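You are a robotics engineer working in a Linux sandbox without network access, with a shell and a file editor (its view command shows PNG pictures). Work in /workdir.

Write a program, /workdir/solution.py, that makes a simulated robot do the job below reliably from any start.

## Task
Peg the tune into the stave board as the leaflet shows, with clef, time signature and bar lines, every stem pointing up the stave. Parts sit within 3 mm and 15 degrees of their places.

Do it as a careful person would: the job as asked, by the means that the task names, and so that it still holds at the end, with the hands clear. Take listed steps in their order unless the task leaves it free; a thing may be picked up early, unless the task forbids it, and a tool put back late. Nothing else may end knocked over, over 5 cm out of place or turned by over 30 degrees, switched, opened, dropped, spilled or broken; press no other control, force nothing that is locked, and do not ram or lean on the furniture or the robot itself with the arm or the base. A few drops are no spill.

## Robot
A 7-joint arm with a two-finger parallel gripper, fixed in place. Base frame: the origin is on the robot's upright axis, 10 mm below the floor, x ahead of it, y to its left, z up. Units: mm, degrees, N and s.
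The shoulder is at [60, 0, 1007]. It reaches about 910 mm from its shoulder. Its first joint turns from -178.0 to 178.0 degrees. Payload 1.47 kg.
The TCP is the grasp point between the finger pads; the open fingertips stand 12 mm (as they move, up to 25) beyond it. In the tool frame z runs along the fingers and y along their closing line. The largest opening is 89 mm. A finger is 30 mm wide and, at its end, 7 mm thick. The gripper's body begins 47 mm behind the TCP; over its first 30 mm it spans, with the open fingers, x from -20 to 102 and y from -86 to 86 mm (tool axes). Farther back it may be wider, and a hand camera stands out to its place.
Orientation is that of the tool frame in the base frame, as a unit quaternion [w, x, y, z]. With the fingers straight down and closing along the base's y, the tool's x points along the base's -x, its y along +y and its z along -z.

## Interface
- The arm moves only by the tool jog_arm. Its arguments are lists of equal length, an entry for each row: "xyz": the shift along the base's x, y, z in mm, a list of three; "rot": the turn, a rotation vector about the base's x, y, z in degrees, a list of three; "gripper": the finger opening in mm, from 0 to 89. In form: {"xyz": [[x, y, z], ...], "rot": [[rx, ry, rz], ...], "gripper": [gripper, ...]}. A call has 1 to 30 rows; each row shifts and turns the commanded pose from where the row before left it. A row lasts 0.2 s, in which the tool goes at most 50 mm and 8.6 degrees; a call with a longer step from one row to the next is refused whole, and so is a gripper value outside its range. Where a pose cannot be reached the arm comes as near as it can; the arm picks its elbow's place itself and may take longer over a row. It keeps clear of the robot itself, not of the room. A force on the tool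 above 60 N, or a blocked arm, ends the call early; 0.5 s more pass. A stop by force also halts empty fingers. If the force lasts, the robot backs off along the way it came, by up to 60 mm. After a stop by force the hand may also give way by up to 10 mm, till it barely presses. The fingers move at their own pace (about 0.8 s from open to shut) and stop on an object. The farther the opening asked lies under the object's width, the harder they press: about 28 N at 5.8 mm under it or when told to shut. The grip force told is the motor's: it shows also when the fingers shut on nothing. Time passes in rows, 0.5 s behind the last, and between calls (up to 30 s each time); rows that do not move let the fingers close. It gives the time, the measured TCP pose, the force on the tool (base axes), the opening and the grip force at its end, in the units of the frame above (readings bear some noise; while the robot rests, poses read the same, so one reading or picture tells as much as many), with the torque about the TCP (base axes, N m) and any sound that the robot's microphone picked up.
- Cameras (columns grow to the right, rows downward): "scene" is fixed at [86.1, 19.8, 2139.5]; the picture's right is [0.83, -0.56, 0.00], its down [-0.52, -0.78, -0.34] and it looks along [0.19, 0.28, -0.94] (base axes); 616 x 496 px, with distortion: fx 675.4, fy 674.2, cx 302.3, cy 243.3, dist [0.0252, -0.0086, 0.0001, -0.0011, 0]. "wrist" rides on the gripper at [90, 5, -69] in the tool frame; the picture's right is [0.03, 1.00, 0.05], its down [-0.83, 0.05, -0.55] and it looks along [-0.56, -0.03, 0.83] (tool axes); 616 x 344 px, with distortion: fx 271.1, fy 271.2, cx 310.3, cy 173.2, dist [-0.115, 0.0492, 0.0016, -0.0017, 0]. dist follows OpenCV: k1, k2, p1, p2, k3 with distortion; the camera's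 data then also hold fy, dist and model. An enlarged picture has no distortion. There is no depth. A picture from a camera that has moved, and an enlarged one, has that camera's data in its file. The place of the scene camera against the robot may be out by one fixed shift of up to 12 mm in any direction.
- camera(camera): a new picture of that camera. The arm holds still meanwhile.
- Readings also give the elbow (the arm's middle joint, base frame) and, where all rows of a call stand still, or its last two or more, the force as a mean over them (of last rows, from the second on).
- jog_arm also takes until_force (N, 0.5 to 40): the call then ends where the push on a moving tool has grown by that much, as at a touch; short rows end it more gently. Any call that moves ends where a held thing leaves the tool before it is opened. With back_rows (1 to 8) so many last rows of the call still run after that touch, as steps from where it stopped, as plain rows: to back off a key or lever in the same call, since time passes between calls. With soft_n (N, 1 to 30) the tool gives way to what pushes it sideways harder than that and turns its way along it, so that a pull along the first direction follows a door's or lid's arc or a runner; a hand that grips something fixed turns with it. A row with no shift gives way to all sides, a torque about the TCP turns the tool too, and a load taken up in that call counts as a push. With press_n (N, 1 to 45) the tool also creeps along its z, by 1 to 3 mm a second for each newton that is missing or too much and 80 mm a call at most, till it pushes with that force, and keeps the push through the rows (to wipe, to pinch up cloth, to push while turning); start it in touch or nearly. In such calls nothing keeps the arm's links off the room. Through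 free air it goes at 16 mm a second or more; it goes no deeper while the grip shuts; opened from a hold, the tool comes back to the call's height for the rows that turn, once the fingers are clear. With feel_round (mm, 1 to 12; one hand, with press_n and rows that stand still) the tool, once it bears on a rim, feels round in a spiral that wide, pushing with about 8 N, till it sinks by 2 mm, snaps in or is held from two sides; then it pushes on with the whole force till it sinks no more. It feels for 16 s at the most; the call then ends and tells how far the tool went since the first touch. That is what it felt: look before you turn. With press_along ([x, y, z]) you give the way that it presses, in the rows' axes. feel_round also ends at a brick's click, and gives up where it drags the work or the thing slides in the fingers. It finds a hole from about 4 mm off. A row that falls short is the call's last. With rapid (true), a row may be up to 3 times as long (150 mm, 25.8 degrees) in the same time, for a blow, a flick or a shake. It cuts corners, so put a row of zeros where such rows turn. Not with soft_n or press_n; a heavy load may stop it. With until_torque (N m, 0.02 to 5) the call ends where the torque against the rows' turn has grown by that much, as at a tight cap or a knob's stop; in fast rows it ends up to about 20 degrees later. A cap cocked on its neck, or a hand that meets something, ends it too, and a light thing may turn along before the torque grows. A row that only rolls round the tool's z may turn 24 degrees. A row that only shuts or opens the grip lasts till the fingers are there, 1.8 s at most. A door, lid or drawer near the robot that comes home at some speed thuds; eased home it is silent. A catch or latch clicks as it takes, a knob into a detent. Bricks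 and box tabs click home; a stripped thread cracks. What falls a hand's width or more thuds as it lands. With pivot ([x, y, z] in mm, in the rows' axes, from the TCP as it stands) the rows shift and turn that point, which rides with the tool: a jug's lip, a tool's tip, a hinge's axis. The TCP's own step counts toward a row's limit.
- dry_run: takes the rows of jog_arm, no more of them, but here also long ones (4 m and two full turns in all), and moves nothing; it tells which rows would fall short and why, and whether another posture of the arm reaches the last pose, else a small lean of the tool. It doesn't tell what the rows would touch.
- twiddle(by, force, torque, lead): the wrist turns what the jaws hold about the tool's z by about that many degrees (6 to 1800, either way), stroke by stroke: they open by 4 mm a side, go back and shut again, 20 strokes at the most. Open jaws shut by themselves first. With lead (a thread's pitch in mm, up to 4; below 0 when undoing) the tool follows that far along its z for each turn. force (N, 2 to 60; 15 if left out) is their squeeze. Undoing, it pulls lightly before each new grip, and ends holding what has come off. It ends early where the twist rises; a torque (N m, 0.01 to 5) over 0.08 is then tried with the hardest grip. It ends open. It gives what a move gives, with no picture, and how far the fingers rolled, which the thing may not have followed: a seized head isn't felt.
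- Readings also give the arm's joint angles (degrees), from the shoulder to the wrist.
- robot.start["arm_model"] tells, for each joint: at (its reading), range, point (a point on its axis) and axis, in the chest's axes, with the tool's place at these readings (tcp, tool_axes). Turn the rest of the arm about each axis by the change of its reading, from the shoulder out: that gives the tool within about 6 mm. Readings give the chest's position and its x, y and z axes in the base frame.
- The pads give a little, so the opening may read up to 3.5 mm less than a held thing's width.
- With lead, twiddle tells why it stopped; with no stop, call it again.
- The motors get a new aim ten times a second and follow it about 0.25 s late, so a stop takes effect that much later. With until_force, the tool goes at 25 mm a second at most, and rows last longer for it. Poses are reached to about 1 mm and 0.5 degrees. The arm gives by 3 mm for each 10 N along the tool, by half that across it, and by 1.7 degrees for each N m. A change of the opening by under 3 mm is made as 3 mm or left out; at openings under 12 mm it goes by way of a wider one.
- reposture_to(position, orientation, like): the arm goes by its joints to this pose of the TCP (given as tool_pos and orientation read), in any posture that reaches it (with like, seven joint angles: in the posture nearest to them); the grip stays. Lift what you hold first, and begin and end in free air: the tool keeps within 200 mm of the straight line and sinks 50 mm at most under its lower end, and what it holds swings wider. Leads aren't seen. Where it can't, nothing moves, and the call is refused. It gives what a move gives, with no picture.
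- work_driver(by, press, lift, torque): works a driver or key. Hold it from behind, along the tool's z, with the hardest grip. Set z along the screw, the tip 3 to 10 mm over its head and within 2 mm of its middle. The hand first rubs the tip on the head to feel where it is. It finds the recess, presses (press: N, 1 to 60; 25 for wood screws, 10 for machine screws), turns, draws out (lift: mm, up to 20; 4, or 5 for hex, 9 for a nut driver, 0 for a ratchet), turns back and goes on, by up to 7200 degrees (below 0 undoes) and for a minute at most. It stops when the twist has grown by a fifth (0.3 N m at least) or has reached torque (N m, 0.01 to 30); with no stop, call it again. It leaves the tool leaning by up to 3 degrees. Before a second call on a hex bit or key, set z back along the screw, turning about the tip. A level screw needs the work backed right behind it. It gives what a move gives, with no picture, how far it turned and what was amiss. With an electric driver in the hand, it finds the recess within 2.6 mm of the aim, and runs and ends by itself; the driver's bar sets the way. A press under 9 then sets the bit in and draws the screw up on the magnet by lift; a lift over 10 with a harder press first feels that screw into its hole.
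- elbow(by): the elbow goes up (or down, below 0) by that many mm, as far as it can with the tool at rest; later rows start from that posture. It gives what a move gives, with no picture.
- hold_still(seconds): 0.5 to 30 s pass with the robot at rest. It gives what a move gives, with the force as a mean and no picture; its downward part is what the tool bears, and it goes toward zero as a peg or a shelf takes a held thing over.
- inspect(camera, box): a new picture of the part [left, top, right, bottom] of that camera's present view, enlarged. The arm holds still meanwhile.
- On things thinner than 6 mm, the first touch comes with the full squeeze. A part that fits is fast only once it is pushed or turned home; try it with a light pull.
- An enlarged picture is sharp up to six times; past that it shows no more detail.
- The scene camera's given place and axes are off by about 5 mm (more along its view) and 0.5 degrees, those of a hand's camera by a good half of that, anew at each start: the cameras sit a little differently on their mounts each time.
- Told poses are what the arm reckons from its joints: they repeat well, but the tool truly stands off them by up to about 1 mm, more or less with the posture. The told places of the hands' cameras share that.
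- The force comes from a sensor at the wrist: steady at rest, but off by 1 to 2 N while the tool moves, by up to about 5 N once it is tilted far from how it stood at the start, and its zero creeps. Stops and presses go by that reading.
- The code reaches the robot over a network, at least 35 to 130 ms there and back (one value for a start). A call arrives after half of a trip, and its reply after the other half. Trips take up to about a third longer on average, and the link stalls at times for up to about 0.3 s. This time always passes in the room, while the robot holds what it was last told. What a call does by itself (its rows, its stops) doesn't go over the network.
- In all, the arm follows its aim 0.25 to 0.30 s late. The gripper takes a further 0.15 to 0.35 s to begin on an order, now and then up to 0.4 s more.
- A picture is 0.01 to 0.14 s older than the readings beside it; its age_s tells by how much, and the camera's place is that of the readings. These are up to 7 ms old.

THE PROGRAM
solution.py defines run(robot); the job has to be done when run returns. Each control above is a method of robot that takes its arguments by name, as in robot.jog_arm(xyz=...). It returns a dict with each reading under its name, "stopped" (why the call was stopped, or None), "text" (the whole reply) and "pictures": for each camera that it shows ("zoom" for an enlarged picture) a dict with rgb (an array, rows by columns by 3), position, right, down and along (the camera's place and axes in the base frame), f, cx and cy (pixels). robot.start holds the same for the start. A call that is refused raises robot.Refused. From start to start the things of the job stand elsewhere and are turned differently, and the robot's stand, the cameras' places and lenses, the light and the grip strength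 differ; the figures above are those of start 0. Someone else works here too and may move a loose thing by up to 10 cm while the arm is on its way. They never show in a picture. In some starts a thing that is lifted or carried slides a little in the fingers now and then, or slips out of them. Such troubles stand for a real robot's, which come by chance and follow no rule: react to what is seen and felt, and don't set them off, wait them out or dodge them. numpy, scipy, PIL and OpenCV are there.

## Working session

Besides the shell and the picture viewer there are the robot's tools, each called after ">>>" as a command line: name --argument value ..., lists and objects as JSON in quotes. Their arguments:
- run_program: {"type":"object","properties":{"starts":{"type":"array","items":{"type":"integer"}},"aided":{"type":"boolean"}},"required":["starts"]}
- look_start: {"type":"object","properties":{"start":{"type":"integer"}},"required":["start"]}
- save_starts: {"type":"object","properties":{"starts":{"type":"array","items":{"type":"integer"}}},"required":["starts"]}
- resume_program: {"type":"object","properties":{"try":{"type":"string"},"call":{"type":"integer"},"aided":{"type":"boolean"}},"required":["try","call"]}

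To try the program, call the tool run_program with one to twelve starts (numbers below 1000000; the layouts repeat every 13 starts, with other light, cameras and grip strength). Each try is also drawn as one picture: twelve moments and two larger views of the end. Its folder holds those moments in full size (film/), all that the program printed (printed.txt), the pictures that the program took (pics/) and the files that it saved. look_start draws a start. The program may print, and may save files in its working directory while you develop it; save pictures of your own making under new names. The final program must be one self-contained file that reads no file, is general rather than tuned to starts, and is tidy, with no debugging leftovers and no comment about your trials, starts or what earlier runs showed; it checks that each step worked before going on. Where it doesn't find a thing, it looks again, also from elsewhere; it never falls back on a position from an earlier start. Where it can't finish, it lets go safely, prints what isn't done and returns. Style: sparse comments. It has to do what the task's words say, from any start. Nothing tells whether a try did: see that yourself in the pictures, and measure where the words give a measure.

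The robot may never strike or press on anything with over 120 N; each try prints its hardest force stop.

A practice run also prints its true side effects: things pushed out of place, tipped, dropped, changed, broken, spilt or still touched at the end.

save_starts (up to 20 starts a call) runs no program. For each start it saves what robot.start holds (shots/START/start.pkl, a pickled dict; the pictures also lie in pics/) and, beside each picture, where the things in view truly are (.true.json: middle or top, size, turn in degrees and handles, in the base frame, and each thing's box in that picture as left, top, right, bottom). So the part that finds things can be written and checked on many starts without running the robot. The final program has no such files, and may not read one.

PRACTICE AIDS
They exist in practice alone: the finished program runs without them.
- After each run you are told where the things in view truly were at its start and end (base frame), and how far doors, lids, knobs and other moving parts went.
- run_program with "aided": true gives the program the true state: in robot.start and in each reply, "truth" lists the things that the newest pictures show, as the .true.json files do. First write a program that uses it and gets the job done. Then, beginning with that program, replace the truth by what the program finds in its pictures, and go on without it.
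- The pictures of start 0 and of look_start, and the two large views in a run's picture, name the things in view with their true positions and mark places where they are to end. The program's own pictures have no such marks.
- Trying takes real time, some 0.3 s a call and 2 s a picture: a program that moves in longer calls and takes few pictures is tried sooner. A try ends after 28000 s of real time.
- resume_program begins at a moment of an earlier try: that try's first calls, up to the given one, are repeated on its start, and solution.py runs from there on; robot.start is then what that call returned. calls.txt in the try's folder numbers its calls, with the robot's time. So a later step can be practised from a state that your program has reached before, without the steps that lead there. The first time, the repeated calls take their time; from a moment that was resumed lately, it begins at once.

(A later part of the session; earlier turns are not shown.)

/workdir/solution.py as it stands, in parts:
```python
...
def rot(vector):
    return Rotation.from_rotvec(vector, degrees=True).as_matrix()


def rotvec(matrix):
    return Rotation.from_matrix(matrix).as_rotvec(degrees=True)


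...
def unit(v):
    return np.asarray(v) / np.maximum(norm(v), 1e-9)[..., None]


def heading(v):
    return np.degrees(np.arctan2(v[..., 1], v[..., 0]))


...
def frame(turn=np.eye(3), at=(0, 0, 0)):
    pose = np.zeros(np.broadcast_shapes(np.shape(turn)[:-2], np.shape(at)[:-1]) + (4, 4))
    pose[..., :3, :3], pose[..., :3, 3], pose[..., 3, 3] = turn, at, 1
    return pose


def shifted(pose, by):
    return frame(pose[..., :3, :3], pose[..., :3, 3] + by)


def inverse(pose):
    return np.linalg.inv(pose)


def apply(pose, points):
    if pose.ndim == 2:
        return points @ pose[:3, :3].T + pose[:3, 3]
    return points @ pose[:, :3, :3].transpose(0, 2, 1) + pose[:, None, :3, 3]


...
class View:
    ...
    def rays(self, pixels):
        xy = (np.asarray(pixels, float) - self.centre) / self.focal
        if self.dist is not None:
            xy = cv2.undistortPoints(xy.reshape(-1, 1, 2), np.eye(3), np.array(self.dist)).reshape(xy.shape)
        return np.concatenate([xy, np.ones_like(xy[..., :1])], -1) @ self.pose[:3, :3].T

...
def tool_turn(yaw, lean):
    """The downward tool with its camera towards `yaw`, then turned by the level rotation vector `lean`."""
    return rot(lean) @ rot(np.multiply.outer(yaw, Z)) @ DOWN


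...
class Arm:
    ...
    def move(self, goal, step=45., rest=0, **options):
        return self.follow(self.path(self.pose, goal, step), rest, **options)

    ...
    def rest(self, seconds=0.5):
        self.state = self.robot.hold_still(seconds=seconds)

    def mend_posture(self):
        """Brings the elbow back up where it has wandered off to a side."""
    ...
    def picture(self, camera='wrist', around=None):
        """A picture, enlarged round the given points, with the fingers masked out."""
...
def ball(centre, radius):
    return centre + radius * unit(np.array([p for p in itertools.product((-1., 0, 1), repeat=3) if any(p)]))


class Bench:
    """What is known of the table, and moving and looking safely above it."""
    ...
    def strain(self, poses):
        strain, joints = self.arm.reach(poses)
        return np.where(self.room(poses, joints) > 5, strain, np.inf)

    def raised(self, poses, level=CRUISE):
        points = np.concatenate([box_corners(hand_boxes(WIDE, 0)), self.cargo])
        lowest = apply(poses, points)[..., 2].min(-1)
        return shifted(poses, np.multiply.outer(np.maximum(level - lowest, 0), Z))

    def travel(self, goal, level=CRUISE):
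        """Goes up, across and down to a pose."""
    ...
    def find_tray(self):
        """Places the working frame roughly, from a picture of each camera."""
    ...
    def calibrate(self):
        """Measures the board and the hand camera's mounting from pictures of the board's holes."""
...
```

```bash
cd /workdir && cat > exp/rec.py <<'EOF'

import pickle, time, traceback, sys
np.set_printoptions(suppress=True, precision=2, linewidth=200)
PICS=[]; CALLS=[]; LOGF=[]
def log(*a):
    if not LOGF: LOGF.append(open('log.txt','w'))
    print(*a,file=LOGF[0],flush=True)
class Spy:
    def __init__(s,robot):
        s.r=robot; s.start=robot.start; s.Refused=robot.Refused; s.last=robot.start; s.tag=''; s.bench=None; s.verbose=False; s.n=0; s.truth=None
    def __getattr__(s,name):
        f=getattr(s.r,name)
        def call(**kw):
            s.n+=1
            try: r=f(**kw)
            except s.Refused as e:
                log('   #%d REFUSED'%s.n,name,e); raise
            if name in('camera','inspect'):
                p=dict(next(iter(r['pictures'].values()))); p['png']=cv2.imencode('.png',p.pop('rgb'))[1]
                a=s.bench.arm
                p.update(tag=s.tag,cam=kw['camera'],truth=r.get('truth'),tool=a.world@a.pose,gap=a.gap,world=a.world,mount=a.mount,scale=s.bench.scale,n=s.n,q=s.last['joint angles'])
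                PICS.append(p); s.truth=r.get('truth')
            elif name!='dry_run':
                s.last=r; CALLS.append((s.n,name,kw,r['text']))
                extra=[l for l in r['text'].split('\n') if not l.startswith(('time_s','tool_pos','orientation','contact_force','wrist_torque','finger_','joint','elbow','chest','stopped in row','mean force','stops so far'))]
                stop=(r['stopped'] or '').replace("the force on the tool changed by as much as was asked; the commanded pose now lies on the row's line, as far along as the tool got",'touch')
                if s.verbose or extra or stop or name=='reposture_to':
                    W=s.bench.arm.world
                    log('   #%d'%s.n,name[:4],r['time_s'],{k:(np.round(v,2).tolist()) for k,v in kw.items() if k not in('xyz','rot','gripper','like','orientation','position')} or '',apply(inverse(W),np.array(r['tool_pos'])),'F',(np.array(r['contact_force'])@W[:3,:3]).round(1),'gap',r['finger_gap'],r['finger_force'],np.round(r['joint angles']).astype(int).tolist(),extra or '',stop)
            return r
        return call
def dump(extra=None):
    pickle.dump(PICS,open('pics.pkl','wb')); pickle.dump(CALLS,open('calls.pkl','wb'))
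    if extra is not None: pickle.dump(extra,open('extra.pkl','wb'))
EOF
cat > exp/e3.py <<'EOF'
def run(robot):
    spy=Spy(robot); b=Bench(spy); spy.bench=b; arm=b.arm
    try:
        spy.tag='tray'; b.find_tray()
        spy.tag='calib0'; b.calibrate(); log('fine',arm.world[:3,3],heading(arm.world[:3,0]),b.scale,arm.mount[:3,3],rotvec(arm.mount[:3,:3]),arm.state['time_s'])
        spy.tag='calib'
        rng=np.random.default_rng(1)
        for x,yaws in ((-150,(-20,30,90,150,200)),(0,(220,180,135,90,45,0,-40)),(150,(-30,30,90,150,190))):
            for yaw in yaws:
                for k in range(2):
                    for tr in range(20):
                        pitch,roll,dist=rng.uniform(-20,55),rng.uniform(-30,30),rng.uniform(180,280)
                        R=tool_turn(yaw,np.zeros(3))@rot([roll,pitch,0]); t=np.array([x,-20,0.])
                        ray=unit(arm.lens.rays(np.array([308+rng.uniform(-80,80),rng.uniform(90,170)])))
                        P=frame(R,t-R@(arm.lens.eye+ray*dist))
                        if b.strain(P[None])[0]<1.2 and b.raised(P,35)[2,3]<=P[2,3]: break
                    else: continue
                    try: b.travel(P)
                    except Trouble: continue
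                    arm.picture(around=t+ball(0,55)*(1,1,.3)); arm.mend_posture()
        spy.verbose=True
        for x in (-150,150):
            arm.opening=18
            b.travel(frame(tool_turn(90,np.zeros(3)),(x,-10,33)))
            arm.move(shifted(arm.pose,-14*Z),.7,until_force=2); arm.rest()
        spy.verbose=False
        spy.tag='leaf'
        for x in (120,-120):
            arm.opening=89
            b.travel(frame(tool_turn(90,55*X),(x,-80,260))); arm.picture()
    except Exception: traceback.print_exc()
    finally: dump()
EOF
cat src/*.py exp/rec.py exp/e3.py > solution.py
```

```text
(no output)
```

>>> run_program --starts '[0,3,20]' --aided true

```text
start 0: the program ran to its end; ended at 135 s after 93 calls; force stops 0; side effects: none; picture: runs/007_start0/film.png
truly, at the start (base frame, mm): quarter note middle [118.0, 586.0, 753.0], turned -37.0 degrees; quarter note middle [-13.0, 672.0, 739.0], turned 10.0 degrees; quarter note middle [283.0, 369.0, 747.0], turned -5.0 degrees; quarter note middle [146.0, 491.0, 747.0], turned 11.0 degrees; half note middle [547.0, 294.0, 747.0], turned 134.0 degrees; half note middle [214.0, 430.0, 742.0], turned 158.0 degrees; quarter note middle [245.0, 564.0, 752.0], turned -165.0 degrees; quarter note middle [292.0, 523.0, 748.0], turned -101.0 degrees; quarter note middle [704.0, 202.0, 739.0], turned -108.0 degrees; quarter note middle [623.0, 146.0, 752.0], turned 123.0 degrees; whole note middle [53.0, 555.0, 742.0], turned -101.0 degrees; treble clef middle [658.0, 322.0, 752.0], turned -42.0 degrees; time signature middle [135.0, 791.0, 741.0], turned -28.0 degrees; bar line middle [201.0, 728.0, 753.0], turned 138.0 degrees; bar line middle [227.0, 704.0, 753.0],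 turned 139.0 degrees; bar line middle [697.0, 287.0, 753.0], turned 138.0 degrees
truly, at the end (base frame, mm): quarter note middle [118.0, 586.0, 753.0], turned -37.0 degrees; quarter note middle [-13.0, 672.0, 739.0], turned 10.0 degrees; quarter note middle [283.0, 369.0, 747.0], turned -5.0 degrees; quarter note middle [146.0, 491.0, 747.0], turned 11.0 degrees; half note middle [547.0, 294.0, 747.0], turned 134.0 degrees; half note middle [214.0, 430.0, 742.0], turned 158.0 degrees; quarter note middle [245.0, 564.0, 752.0], turned -165.0 degrees; quarter note middle [292.0, 523.0, 748.0], turned -101.0 degrees; quarter note middle [704.0, 202.0, 739.0], turned -108.0 degrees; quarter note middle [623.0, 146.0, 752.0], turned 123.0 degrees; treble clef middle [658.0, 322.0, 752.0], turned -42.0 degrees; time signature middle [135.0, 791.0, 741.0], turned -28.0 degrees; bar line middle [201.0, 728.0, 753.0], turned 138.0 degrees; bar line middle [227.0, 704.0, 753.0], turned 139.0 degrees; bar line middle [697.0, 287.0, 753.0], turned 138.0 degrees; stave tune work board middle [403.0, 484.0, 740.0], turned -42.0 degrees

start 3: the program ran to its end; ended at 151 s after 95 calls; force stops 0; side effects: none; picture: runs/007_start3/film.png
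truly, at the start (base frame, mm): quarter note middle [322.0, 389.0, 742.0], turned 23.0 degrees; quarter note middle [468.0, 461.0, 736.0], turned -35.0 degrees; quarter note middle [312.0, 47.0, 736.0], turned 111.0 degrees; quarter note middle [316.0, 173.0, 737.0], turned -8.0 degrees; half note middle [606.0, -293.0, 745.0], turned 131.0 degrees; half note middle [365.0, 417.0, 745.0], turned -126.0 degrees; quarter note middle [324.0, -24.0, 744.0], turned -32.0 degrees; quarter note middle [304.0, -142.0, 736.0], turned 65.0 degrees; quarter note middle [473.0, -154.0, 745.0], turned -99.0 degrees; quarter note middle [551.0, -362.0, 736.0], turned -12.0 degrees; whole note middle [457.0, 372.0, 748.0], turned 154.0 degrees; treble clef middle [439.0, -333.0, 743.0], turned 171.0 degrees; time signature middle [614.0, 403.0, 746.0], turned 86.0 degrees; bar line middle [532.0, 334.0, 750.0], turned 91.0 degrees; bar line middle [533.0, 300.0, 750.0], turned 91.0 degrees; bar line middle [555.0, -317.0, 750.0], turned -42.0 degrees
truly, at the end (base frame, mm): quarter note middle [322.0, 389.0, 743.0], turned 23.0 degrees; quarter note middle [468.0, 461.0, 736.0], turned -35.0 degrees; quarter note middle [316.0, 173.0, 737.0], turned -8.0 degrees; half note middle [606.0, -293.0, 745.0], turned 131.0 degrees; half note middle [365.0, 417.0, 745.0], turned -126.0 degrees; quarter note middle [324.0, -24.0, 744.0], turned -32.0 degrees; quarter note middle [304.0, -142.0, 736.0], turned 65.0 degrees; quarter note middle [473.0, -154.0, 745.0], turned -99.0 degrees; quarter note middle [551.0, -362.0, 736.0], turned -12.0 degrees; whole note middle [457.0, 372.0, 748.0], turned 154.0 degrees; treble clef middle [439.0, -333.0, 743.0], turned 171.0 degrees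; time signature middle [614.0, 403.0, 746.0], turned 86.0 degrees; bar line middle [532.0, 334.0, 750.0], turned 91.0 degrees; bar line middle [533.0, 300.0, 750.0], turned 91.0 degrees; bar line middle [555.0, -317.0, 750.0], turned -42.0 degrees; stave tune work board middle [492.0, 29.0, 737.0], turned -89.0 degrees

start 20: the program ran to its end; ended at 140 s after 94 calls; force stops 0; side effects: none; picture: runs/007_start20/film.png
truly, at the start (base frame, mm): quarter note middle [218.0, 797.0, 720.0], turned 1.0 degrees; quarter note middle [269.0, 572.0, 731.0], turned -57.0 degrees; quarter note middle [109.0, 538.0, 722.0], turned -47.0 degrees; quarter note middle [308.0, 538.0, 740.0], turned 135.0 degrees; half note middle [624.0, 119.0, 722.0], turned -158.0 degrees; half note middle [287.0, 349.0, 731.0], turned 0.0 degrees; quarter note middle [536.0, 44.0, 722.0], turned 113.0 degrees; quarter note middle [209.0, 419.0, 727.0], turned 31.0 degrees; quarter note middle [429.0, 198.0, 726.0], turned 100.0 degrees; quarter note middle [475.0, 128.0, 723.0], turned 35.0 degrees; whole note middle [159.0, 760.0, 726.0], turned 150.0 degrees; treble clef middle [639.0, 272.0, 735.0], turned 132.0 degrees; time signature middle [56.0, 701.0, 725.0], turned 6.0 degrees; bar line middle [244.0, 714.0, 736.0], turned 132.0 degrees; bar line middle [267.0, 688.0, 736.0], turned 132.0 degrees; bar line middle [673.0, 233.0, 736.0], turned -18.0 degrees
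truly, at the end (base frame, mm): quarter note middle [218.0, 797.0, 720.0], turned 1.0 degrees; quarter note middle [269.0, 572.0, 731.0], turned -57.0 degrees; quarter note middle [308.0, 538.0, 740.0], turned 135.0 degrees; half note middle [624.0, 119.0, 722.0], turned -158.0 degrees; half note middle [287.0, 349.0, 731.0], turned 0.0 degrees; quarter note middle [536.0, 44.0, 722.0], turned 113.0 degrees; quarter note middle [209.0, 419.0, 727.0], turned 31.0 degrees; quarter note middle [429.0, 198.0, 726.0], turned 100.0 degrees; quarter note middle [475.0, 128.0, 723.0], turned 35.0 degrees; whole note middle [159.0, 760.0, 726.0], turned 150.0 degrees; treble clef middle [639.0, 272.0, 735.0], turned 132.0 degrees; time signature middle [56.0, 701.0, 725.0], turned 6.0 degrees; bar line middle [244.0, 714.0, 736.0], turned 132.0 degrees; bar line middle [267.0, 688.0, 736.0], turned 132.0 degrees; bar line middle [673.0, 233.0, 736.0], turned -18.0 degrees; stave tune work board middle [411.0, 456.0, 723.0], turned -48.0 degrees
```

```bash
cd /workdir && ls && wc -l src/*.py exp/*.py tmp/*.py && cat src/a_geom.py src/b_shapes.py
```

```text
exp
pics
runs
shots
solution.py
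src
start0
tmp
  166 src/a_geom.py
   97 src/b_shapes.py
  154 src/c_fit.py
  105 src/c_tray.py
  204 src/d_arm.py
  132 src/f_job.py
   31 exp/e1.py
   25 exp/e2.py
   32 exp/e3.py
   90 exp/lib0.py
   34 exp/rec.py
   45 tmp/ba.py
   32 tmp/dev.py
   28 tmp/meas.py
   22 tmp/mont.py
   22 tmp/ortho.py
   33 tmp/t_dims.py
   15 tmp/t_fit.py
   10 tmp/t_show.py
   19 tmp/t_tray.py
 1296 total
"""Pegs the leaflet's tune into the stave board.

Work is done in the board frame: origin in the middle of the board's top, x along the stave, y up the stave.
Poses are 4x4 matrices, lengths are mm and angles degrees.
"""
import itertools

import cv2
import numpy as np
from scipy import ndimage
from scipy.optimize import least_squares, minimize
from scipy.spatial.transform import Rotation

# The kit's shape at nominal size. Its true size, place and height are measured at run time.
COLUMNS = [('clef', -240.5), ('time', -208.5), ('note', -172.5), ('note', -140.5), ('note', -108.5),
           ('note', -76.5), ('bar', -48.5), ('note', -20.5), ('note', 11.5), ('bar', 39.5), ('note', 67.5),
           ('note', 99.5), ('note', 131.5), ('note', 163.5), ('bar', 191.5), ('note', 219.5)]
PITCH_ROWS = np.arange(-55., 16, 10)
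PAIR_ROWS = np.array([-25., 35])
DOTS = np.array([(x, y, 0) for kind, x in COLUMNS for y in (PITCH_ROWS if kind == 'note' else PAIR_ROWS)])
RACK_TOP, MAT_TOP, TABLE_TOP = -8.5, -20.5, -29.3
RACK_HOLES = np.array([(62. * k, -190, RACK_TOP) for k in range(-5, 6)])
HOLDERS = (-365, -325, -288, 310, 365)
FURNITURE = [('rim', (-400, -240, TABLE_TOP), (400, 100, MAT_TOP - 0.8)),
             ('mat', (-397, -237, TABLE_TOP), (397, 97, MAT_TOP)),
             ('wood', (-350, -205, MAT_TOP), (350, -134.7, RACK_TOP)),
             *[('wood', (x - 12, -70, MAT_TOP), (x + 12, 30, RACK_TOP)) for x in HOLDERS],
             ('board', (-262, -75, MAT_TOP), (262, 75, 0))]

X, Y, Z = np.eye(3)
DOWN = np.diag([1., -1, -1])


class Trouble(Exception):
    """A step did not work."""


# ---------------------------------------------------------------- geometry

def rot(vector):
    return Rotation.from_rotvec(vector, degrees=True).as_matrix()


def rotvec(matrix):
    return Rotation.from_matrix(matrix).as_rotvec(degrees=True)


def norm(v):
    return np.linalg.norm(v, axis=-1)


def unit(v):
    return np.asarray(v) / np.maximum(norm(v), 1e-9)[..., None]


def heading(v):
    return np.degrees(np.arctan2(v[..., 1], v[..., 0]))


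def wrap(angle, period=360):
    return (angle + period / 2) % period - period / 2


def direction(azimuth, zenith=90):
    a, z = np.radians([azimuth, zenith])
    return np.array([np.cos(a) * np.sin(z), np.sin(a) * np.sin(z), np.cos(z)])


def angle_between(a, b):
    return np.degrees(np.arccos(np.clip((unit(a) * unit(b)).sum(-1), -1, 1)))


def frame(turn=np.eye(3), at=(0, 0, 0)):
    pose = np.zeros(np.broadcast_shapes(np.shape(turn)[:-2], np.shape(at)[:-1]) + (4, 4))
    pose[..., :3, :3], pose[..., :3, 3], pose[..., 3, 3] = turn, at, 1
    return pose


def shifted(pose, by):
    return frame(pose[..., :3, :3], pose[..., :3, 3] + by)


def inverse(pose):
    return np.linalg.inv(pose)


def apply(pose, points):
    if pose.ndim == 2:
        return points @ pose[:3, :3].T + pose[:3, 3]
    return points @ pose[:, :3, :3].transpose(0, 2, 1) + pose[:, None, :3, 3]


def grid(xs, ys, z):
    x, y = np.meshgrid(xs, ys)
    return np.stack([x, y, z + 0. * x], -1)


def blur(image, sigma):
    return cv2.GaussianBlur(np.asarray(image, np.float32), (0, 0), sigma)


def disc(radius):
    return cv2.getStructuringElement(cv2.MORPH_ELLIPSE, (2 * int(radius) + 1,) * 2)


def sample(image, pixels):
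    """Interpolates an image at an array of pixel positions of any shape."""
    flat = np.nan_to_num(pixels.reshape(-1, 2)).clip(-9, 9999).astype(np.float32)
    padded = np.concatenate([flat, np.zeros((-len(flat) % 512 or 512, 2), np.float32)]).reshape(-1, 512, 2)
    values = cv2.remap(image, padded, None, cv2.INTER_LINEAR, borderMode=cv2.BORDER_REPLICATE)
    return values.reshape((-1,) + image.shape[2:])[:len(flat)].reshape(pixels.shape[:-1] + image.shape[2:])


def correlation(a, b):
    a, b = a - a.mean(), b - b.mean()
    return float((a * b).sum() / np.sqrt((a * a).sum() * (b * b).sum() + 1e-9))


class View:
    """A picture with its camera; `world` is the working frame and `mount` the camera's mounting error."""

    def __init__(self, picture, world=np.eye(4), mount=np.eye(4)):
        self.rgb = np.asarray(picture['rgb'], np.float32)
        self.size = np.array(self.rgb.shape[1::-1])
        axes = np.column_stack([picture[key] for key in ('right', 'down', 'along')])
        self.told = frame(rot(rotvec(axes)), picture['position'])
        self.pose = inverse(world) @ self.told @ mount
        self.focal = np.array([picture['f'], picture.get('fy', picture['f'])])
        self.centre = np.array([picture['cx'], picture['cy']])
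        self.dist = picture.get('dist')
        self.clear = np.ones(self.rgb.shape[:2], np.uint8)
        self.log = np.log(self.rgb + 10)
        self.grey = self.log.mean(2)

    @property
    def eye(self):
        return self.pose[:3, 3]

    def project(self, points):
        local = (points - self.eye) @ self.pose[:3, :3]
        xy = local[..., :2] / np.maximum(local[..., 2:], 1)
        if self.dist is not None:
            k1, k2, p1, p2, k3 = self.dist
            x, y = xy[..., 0], xy[..., 1]
            r = np.minimum(x * x + y * y, 3)
            radial = 1 + r * (k1 + r * (k2 + r * k3))
            xy = np.stack([x * radial + 2 * p1 * x * y + p2 * (r + 2 * x * x),
                           y * radial + 2 * p2 * x * y + p1 * (r + 2 * y * y)], -1)
        return xy * self.focal + self.centre

    def rays(self, pixels):
        xy = (np.asarray(pixels, float) - self.centre) / self.focal
        if self.dist is not None:
            xy = cv2.undistortPoints(xy.reshape(-1, 1, 2), np.eye(3), np.array(self.dist)).reshape(xy.shape)
        return np.concatenate([xy, np.ones_like(xy[..., :1])], -1) @ self.pose[:3, :3].T

    def on_level(self, pixels, z):
        rays = self.rays(pixels)
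        return self.eye + rays * ((z - self.eye[2]) / np.minimum(rays[..., 2:], -0.05))

    def shows(self, pixels, margin=2):
        inside = ((pixels >= margin) & (pixels <= self.size - 1 - margin)).all(-1)
        return inside & (sample(self.clear, pixels) > 0)

    def pixels_per_mm(self, point):
        return self.focal[0] / ((point - self.eye) @ self.pose[:3, 2])


# ---------------------------------------------------------------- the parts' shapes

PEG, PEG_RADIUS = 10., 2.8
HEAD_RADII, HEAD_SLANT, HEAD_HEIGHT = np.array([9.5, 7.3]), 20., 15.9
STEM = ((6.1, 0, 0), (9.1, 48, 3))
BLOCKS = {'clef': (32, 110, 14), 'time': (22, 80, 14), 'bar': (5, 82, 16)}
BEVEL = 0.2
NOTES = ('quarter', 'half', 'whole')


class Prism:
    """A convex upright prism, with points along its edges and on its faces."""

    def __init__(self, outline, bottom, top, tone):
        self.tone = tone
        corners = np.column_stack([outline, np.zeros(len(outline))])
        sides = np.roll(corners, -1, 0) - corners
        outward = unit(np.cross(sides, Z))
        self.vertices = np.concatenate([corners + bottom * Z, corners + top * Z])
        self.normals = np.concatenate([outward, [-Z, Z]])
        self.offsets = np.concatenate([(outward * corners).sum(1), [-bottom, top]])
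        lines = []
        for corner, side, face, previous in zip(corners, sides, outward, np.roll(outward, 1, 0)):
            lines += [(corner + bottom * Z, side, face, -Z), (corner + top * Z, side, face, Z),
                      (corner + bottom * Z, (top - bottom) * Z, face, previous)]
        self.edges = np.array([(start + run * (k + 0.5) / count, unit(run), one, other)
                               for start, run, one, other in lines
                               for count in [max(round(norm(run) / 2.2), 1)] for k in range(count)])

    def blocks(self, points, eye):
        """Whether the prism lies between the points and the eye."""
        room = self.offsets - 0.15 - points @ self.normals.T
        rate = (eye - points) @ self.normals.T
        crossing = room / np.where(np.abs(rate) < 1e-9, 1e-9, rate)
        return np.where(rate < 0, crossing, 0).max(1) < np.where(rate >= 0, crossing, 1).min(1)


def oval(radii, centre=(0, 0), slant=0, count=24):
    angles = np.arange(count) * 2 * np.pi / count
    return np.column_stack([np.cos(angles), np.sin(angles)]) * radii @ rot(slant * Z)[:2, :2].T + centre


def cuboid(low, high, tone):
    return Prism([(low[0], low[1]), (high[0], low[1]), (high[0], high[1]), (low[0], high[1])], low[2], high[2], tone)


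class Shape:
    """A part: z up, y along its stem or its length, the origin in the middle of the face that carries the pegs."""

    def __init__(self, kind, scale):
        self.kind, self.scale = kind, scale
        if kind in NOTES:
            self.size = np.array([*2 * HEAD_RADII, HEAD_HEIGHT]) * scale
            self.pegs = np.zeros((1, 3))
            self.solids = [Prism(oval(HEAD_RADII * scale, slant=HEAD_SLANT), 0, self.size[2],
                                 'black' if kind == 'quarter' else 'white')]
            if kind != 'whole':
                self.solids.append(cuboid(*np.array(STEM) * scale, 'black'))
        else:
            self.size = np.array(BLOCKS[kind]) * scale
            self.pegs = np.outer(PAIR_ROWS - PAIR_ROWS.mean(), Y) * scale
            self.solids = [cuboid(self.size * (-0.5, -0.5, 0), self.size * (0.5, 0.5, 1),
                                  'black' if kind == 'bar' else 'white')]
        self.peg_length = PEG * scale
        self.solids += [Prism(oval(PEG_RADIUS * scale, peg[:2], count=12), -self.peg_length, 0, 'wood')
                        for peg in self.pegs]
        self.middle = self.size[2] / 2 * Z
        self.vertices = np.concatenate([solid.vertices for solid in self.solids])
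        self.points, self.tangents, *self.faces = np.concatenate([s.edges for s in self.solids]).transpose(1, 0, 2)
        self.owner = np.concatenate([[index] * len(solid.edges) for index, solid in enumerate(self.solids)])
        self.sharp = (self.faces[0] * self.faces[1]).sum(1) < 0.5
        self.points = self.points - BEVEL * sum(self.faces) * self.sharp[:, None]

    def outline(self, eyes):
        """Which edge points lie on a solid's outline, and which on a crease in sight, for eyes in the part's frame."""
        one, other = [eyes @ face.T > (self.points * face).sum(1) for face in self.faces]
        return one ^ other, one & other & self.sharp

    def resting_turns(self, unusual=False):
        """The ways in which the part may lie."""
        def turns(step, pitches, rolls, full=360):
            angles = [(yaw, pitch, roll) for pitch in pitches for roll in rolls
                      for yaw in np.arange(0, full, step / max(np.cos(np.radians(pitch)), 0.4))]
            return Rotation.from_euler('ZXY', angles, degrees=True).as_matrix()

        if self.kind == 'whole':
            return np.concatenate([turns(15, [0], [0, 180], 180), turns(10, [0], [60, 90, 110]),
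                                   turns(10, [0], [60, 90, 110]) @ rot(70 * Z)])
        if self.kind in BLOCKS:
            rolls = range(0, 360, 20) if unusual else (0, -25, 25, -90, 90, 180)
            return turns(4, (-16, -8, 0, 8, 16), rolls, 180)
        if unusual:
            return turns(5, range(-45, 80, 8), (-150, -120, -60, -30, 0, 30, 60, 120, 150, 180))
        return np.concatenate([turns(5, range(-35, 90, 6), (-93, 93)), turns(5, (-18, -11, -4, 3), (0, -12, 12)),
                               turns(5, (-10, 0, 10), [180])])
```

```bash
cd /workdir && cat src/c_fit.py src/c_tray.py
```

```text
# ---------------------------------------------------------------- fitting parts to pictures

class Edges:
    """The colour gradients of a view, and the scale of their noise."""

    def __init__(self, view):
        self.view = view
        smooth = blur(view.log, 0.9)
        self.dx, self.dy = (cv2.Scharr(smooth, -1, *order, scale=1 / 32) for order in ((1, 0), (0, 1)))
        size = np.sqrt((self.dx ** 2 + self.dy ** 2).mean(2))
        floor = cv2.resize(ndimage.percentile_filter(size[::4, ::4], 35, 15), tuple(view.size))
        self.noise = np.clip(3.5 * floor, 0.006, 0.03) ** 2

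    def across(self, pixels, normals):
        """Squared gradient along the normals, and how surely there is an edge of that direction."""
        dx, dy = sample(self.dx, pixels), sample(self.dy, pixels)
        power = ((dx * normals[..., :1] + dy * normals[..., 1:]) ** 2).mean(-1)
        whole = (dx ** 2 + dy ** 2).mean(-1) + 1e-12
        return power, power / (power + sample(self.noise, pixels)) * (power / whole) ** 4


def visible_edges(shape, pose, view, screens):
    """Indices and weights of the edge points that the view shows."""
    eye = apply(inverse(pose), view.eye)
    outline, crease = shape.outline(eye)
    index = np.flatnonzero(outline | crease)
    points = apply(pose, shape.points[index])
    seen = view.shows(view.project(points))
    for number, solid in enumerate(shape.solids):
        seen &= ~solid.blocks(shape.points[index], eye) | (shape.owner[index] == number)
    for solid, place in screens:
        seen &= ~solid.blocks(apply(place, points), apply(place, view.eye))
    return index[seen], np.where(outline[index[seen]], 1, 0.3)


def edge_misses(shape, pose, edges, index, reach):
    """For edge points: the signed distance in mm to the picture's edge, the belief in it, and its direction."""
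    view = edges.view
    points = apply(pose, shape.points[index])
    outward = unit(np.cross(shape.tangents[index] @ pose[:3, :3].T, points - view.eye))
    pixels = view.project(points)
    along = unit(view.project(points + 0.1 * shape.tangents[index] @ pose[:3, :3].T) - pixels)
    normals = along[:, ::-1] * (1, -1)
    gain = ((view.project(points + outward) - pixels) * normals).sum(1)
    step = 0.7 / np.abs(gain).mean()
    count = int(2.2 * reach / step) + 2
    offsets = np.arange(-count, count + 1) * step
    power, belief = edges.across(pixels[:, None] + np.outer(gain, offsets)[..., None] * normals[:, None],
                                 normals[:, None])
    before, here, after = np.sqrt([power[:, :-2], power[:, 1:-1], power[:, 2:]])
    place = offsets[1:-1] + step * 0.5 * (before - after) / np.minimum(before + after - 2 * here, -1e-9)
    belief = belief[:, 1:-1] * ((here >= before) & (here > after))
    best = (belief * here ** 0.3 * np.exp(-0.5 * (offsets[1:-1] / reach) ** 2)).argmax(1)
    rows = np.arange(len(index))
    return np.clip(place[rows, best], -9, 9), belief[rows, best], outward


def refine_pose(shape, pose, pictures, screens=(), reaches=(2.5, 2, 1.5, 1, 1, 0.7, 0.5, 0.4), prior=None):
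    """Pulls the part's edges onto the pictures'. A prior is a pose with a 6x6 stiffness (shift, turn)."""
    for reach in reaches:
        middle = apply(pose, shape.middle)
        normal, pull = np.diag([0.1] * 3 + [10.] * 3), np.zeros(6)
        for edges in pictures:
            index, weight = visible_edges(shape, pose, edges.view, screens)
            if len(index) < 5:
                continue
            miss, belief, outward = edge_misses(shape, pose, edges, index, reach)
            weight = weight * belief / (1 + (miss / reach) ** 2) ** 2
            effect = np.hstack([outward, np.cross(apply(pose, shape.points[index]) - middle, outward)])
            normal += effect.T * weight @ effect
            pull += effect.T @ (weight * miss)
        if prior is not None:
            expected, stiffness = prior
            normal += stiffness
            pull += stiffness @ np.concatenate([apply(expected, shape.middle) - middle,
                                                np.radians(rotvec(expected[:3, :3] @ pose[:3, :3].T))])
        step = np.linalg.solve(normal, pull)
        turn = rot(np.degrees(step[3:]))
        pose = frame(turn, middle + step[:3] - turn @ middle) @ pose
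    return pose


def agreement(shape, pose, pictures, screens=()):
    """The share of the part's outline that the pictures confirm, and the outline's length per picture."""
    hits = total = 1e-9
    for edges in pictures:
        index, weight = visible_edges(shape, pose, edges.view, screens)
        if len(index) >= 5:
            miss, belief, _ = edge_misses(shape, pose, edges, index, 0.4)
            hits += (weight * belief * np.exp(-0.5 * (miss / 0.45) ** 2)).sum()
            total += weight.sum()
    return hits / (total + 3), total / len(pictures)


def rough_poses(shape, pictures, near, spread, unusual=False, count=10):
    """Searches all resting turns and all places round `near` for the best overlaps of outline and edges."""
    cell, bins, half, taken = 1.25, 12, 96, 56
    turns = shape.resting_turns(unusual)
    across = np.arange(-spread, spread + 0.1, 1.6 if spread < 15 else 2.5)
    places = np.concatenate([grid(across, across, z).reshape(-1, 3) for z in np.arange(-14, 15, 2.8)])
    places = near + places[norm(places[:, :2]) <= spread + 1]
    points = (shape.points - shape.middle).astype(np.float32)
    shuffle = np.random.default_rng(0).random(len(points))
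    scores = np.zeros((len(turns), len(places)), np.uint16)
    for edges in pictures:
        view = edges.view
        ahead = unit(near - view.eye)
        right = unit(np.cross(view.pose[:3, 1], ahead))
        axes = np.array([right, np.cross(ahead, right)])
        fine = (np.arange(-3 * half, 3 * half + 3) - 1) * cell / 3
        pixels = view.project(near + grid(fine, fine, 0)[..., :2] @ axes)
        known = view.shows(pixels)
        maps = []
        for angle in np.arange(bins) * 180 / bins:
            along = unit(view.project(near + direction(angle)[:2] @ axes) - view.project(near))
            belief = np.where(known, edges.across(pixels, along[::-1] * (1, -1))[1], 0.2).astype(np.float32)
            maps.append(blur(cv2.dilate(blur(belief, 0.8), disc(2)), 1.8)[1::3, 1::3] * 255)
        spots = np.round((places - near) @ axes.T / cell).astype(int)
        low, extent = spots.min(0), np.ptp(spots, axis=0) + 1
        windows = np.lib.stride_tricks.sliding_window_view(np.array(maps, np.uint8), extent[::-1], (1, 2))
        for first in range(0, len(turns), 200):
            batch = turns[first:first + 200]
            outline = shape.outline((view.eye - near) @ batch + shape.middle)[0]
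            order = np.argsort(shuffle - outline, 1)
            order = np.take_along_axis(order, np.arange(taken) % outline.sum(1)[:, None], 1)
            offsets = points[order] @ batch.transpose(0, 2, 1)
            flat = offsets @ axes.T / (1 + offsets @ ahead / norm(near - view.eye))[..., None]
            corner = np.clip(np.round(flat / cell).astype(int) + half + low, 0, 2 * half + 1 - extent)
            slope = heading(shape.tangents[order] @ batch.transpose(0, 2, 1) @ axes.T)
            sums = windows[np.round(slope * bins / 180).astype(int) % bins, corner[..., 1], corner[..., 0]]
            sums = sums.sum(1, dtype=np.uint16) // len(pictures)
            scores[first:first + 200] += sums[:, spots[:, 1] - low[1], spots[:, 0] - low[0]]
    poses = frame(turns, places[scores.argmax(1)] - turns @ shape.middle)[np.argsort(~scores.max(1))[:600]]
    marks = apply(poses, shape.vertices[::7])
    chosen = []
    while len(poses) and len(chosen) < count:
        chosen.append(poses[0])
        other = norm(marks - marks[0]).max(1) > 9
        poses, marks = poses[other], marks[other]
    return chosen


def fit_part(shape, pictures, near, spread, screens=(), unusual=False):
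    """The best pose of the part near a place: (evidence, agreement, pose)."""
    def rated(pose):
        share, length = agreement(shape, pose, pictures, screens)
        return (share - 0.45) * length, share, pose

    tries = [rated(refine_pose(shape, pose, pictures, screens, (2, 1.5, 1, 0.7)))
             for pose in rough_poses(shape, pictures, near, spread, unusual)]
    tries.sort(key=lambda t: -t[0])
    return max((rated(refine_pose(shape, t[2], pictures, screens)) for t in tries[:3]), key=lambda t: t[0])


# ---------------------------------------------------------------- finding the board

def tray_sketch(step):
    """Points of the tray seen from above, with the brightness and the redness that they should have."""
    points = grid(np.arange(-420, 421, step), np.arange(-255, 116, step), TABLE_TOP)
    tones = np.full(points.shape[:2] + (2,), (0.5, 0.6), np.float32)
    for name, low, high in FURNITURE[1:]:
        inside = ((points[..., :2] > low[:2]) & (points[..., :2] < high[:2])).all(-1)
        tones[inside] = {'mat': (0, 0), 'wood': (0.65, 0.9), 'board': (1, 0.2)}[name]
        points[inside, 2] = high[2]
    return points, tones


def match_tray(view, drops):
    """Best board pose in the base frame for a tray of nominal size at one of these depths under the camera."""
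    step = 10.
    points, tones = tray_sketch(step)
    redness = view.log[..., 0] - view.log[..., 2]
    feature = np.dstack([view.grey, 1.5 * redness])
    feature -= feature.mean((0, 1))
    feature = blur(feature, 0.4 * step * view.focal[0] / np.mean(drops))
    best = (-1,)
    for drop in drops:
        middle = view.on_level(view.centre, view.eye[2] - drop)
        span = np.arange(-900, 901, step)
        pixels = view.project(middle + grid(span, span, RACK_TOP))
        plan = sample(feature, pixels) * view.shows(pixels)[..., None]
        pivot = (len(span) - 1) / 2
        for yaw in range(0, 360, 3):
            turned = cv2.warpAffine(plan, cv2.getRotationMatrix2D((pivot, pivot), yaw, 1), plan.shape[:2])
            scores = cv2.matchTemplate(turned, tones, cv2.TM_CCOEFF)
            scores *= np.abs(cv2.matchTemplate(turned, tones, cv2.TM_CCOEFF_NORMED))
            _, score, _, (column, row) = cv2.minMaxLoc(scores)
            if score > best[0]:
                offset = (np.array([span[column], span[row], 0]) - points[0, 0]) * (1, 1, 0)
                best = (score, *(middle + rot(yaw * Z) @ offset), yaw)

    def misfit(p):
        pixels = view.project(apply(frame(rot(p[3] * Z), p[:3]), points))
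        seen = view.shows(pixels)
        if seen.mean() < 0.4:
            return 0
        found, wanted = sample(feature, pixels)[seen], tones[seen]
        return -correlation(found - found.mean(0), wanted - wanted.mean(0))

    simplex = np.array(best[1:]) + np.vstack([np.zeros(4), np.diag([8, 8, 20, 2])])
    result = minimize(misfit, simplex[0], method='Nelder-Mead',
                      options={'initial_simplex': simplex, 'xatol': 0.2, 'fatol': 1e-4})
    return frame(rot(result.x[3] * Z), result.x[:3]), -result.fun


def find_dots(view, scale, reach):
    """Indices and pixels of the board's holes in a view whose pose is right to within `reach`."""
    step = 0.4
    xs, ys = np.arange(-280, 280, step), np.arange(-90, 70, step)
    pixels = view.project(grid(xs, ys, 0) * scale)
    radius = np.hypot(*np.mgrid[-12:13, -12:13]) * step
    kernel = np.clip((radius - 3) / 0.6 + 0.5, 0, 1).astype(np.float32)
    plan = cv2.copyMakeBorder(sample(view.grey, pixels), 12, 12, 12, 12, cv2.BORDER_REPLICATE)
    strength = cv2.matchTemplate(plan, kernel, cv2.TM_CCOEFF)
    likeness = cv2.matchTemplate(plan, kernel, cv2.TM_CCOEFF_NORMED)
    usable = cv2.erode(view.shows(pixels).astype(np.uint8), disc(13), borderValue=0) > 0
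    rows, columns = np.nonzero((strength == cv2.dilate(strength, disc(8))) & (likeness > 0.62)
                               & (strength > 35) & usable)
    if len(rows) < 8:
        return np.zeros(0, int), np.zeros((0, 2))

    def peak(before, after):
        return 0.5 * (before - after) / np.minimum(before + after - 2 * strength[rows, columns], -1e-6)

    found = np.column_stack([xs[columns] + step * peak(strength[rows, columns - 1], strength[rows, columns + 1]),
                             ys[rows] + step * peak(strength[rows - 1, columns], strength[rows + 1, columns]),
                             0. * rows])
    offsets = found[:, None] - DOTS
    near = offsets[norm(offsets) < reach]
    if not len(near):
        return np.zeros(0, int), np.zeros((0, 2))
    shift = near[np.exp(-norm(near[:, None] - near) ** 2 / 12).sum(1).argmax()]
    which, dots = np.nonzero(norm(offsets - shift) < 3.5)
    return dots, view.project(found[which] * scale)


def adjust_board(views, sightings, world, scale, mount, free_mount):
    """Fits the board's pose, the kit's size and the camera's mounting error to the holes seen."""
    def unpack(p):
        return (world @ frame(rot(p[3] * Z), p[:3]), scale * (1 + p[4] / 100),
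                mount @ frame(rot(p[8:11]), p[5:8]))

    def residuals(p):
        new_world, new_scale, new_mount = unpack(p)
        slack = p[11:].reshape(-1, 3)
        out = []
        for view, (dots, pixels), play in zip(views, sightings, slack):
            view.pose = shifted(inverse(new_world) @ view.told @ new_mount, play)
            out.append((view.project(DOTS[dots] * new_scale) - pixels).ravel() / 0.3)
        spread = np.repeat([3, 0.4], 3) * (1 if free_mount else 0.01)
        return np.concatenate(out + [slack.ravel() / 0.25, p[5:11] / spread, p[4:5] / 3])

    result = least_squares(residuals, np.zeros(11 + 3 * len(views)), loss='soft_l1', f_scale=2)
    world, scale, mount = unpack(result.x)
    for view in views:
        view.pose = inverse(world) @ view.told @ mount
    return world, scale, mount, 0.3 * np.median(np.abs(result.fun))
```

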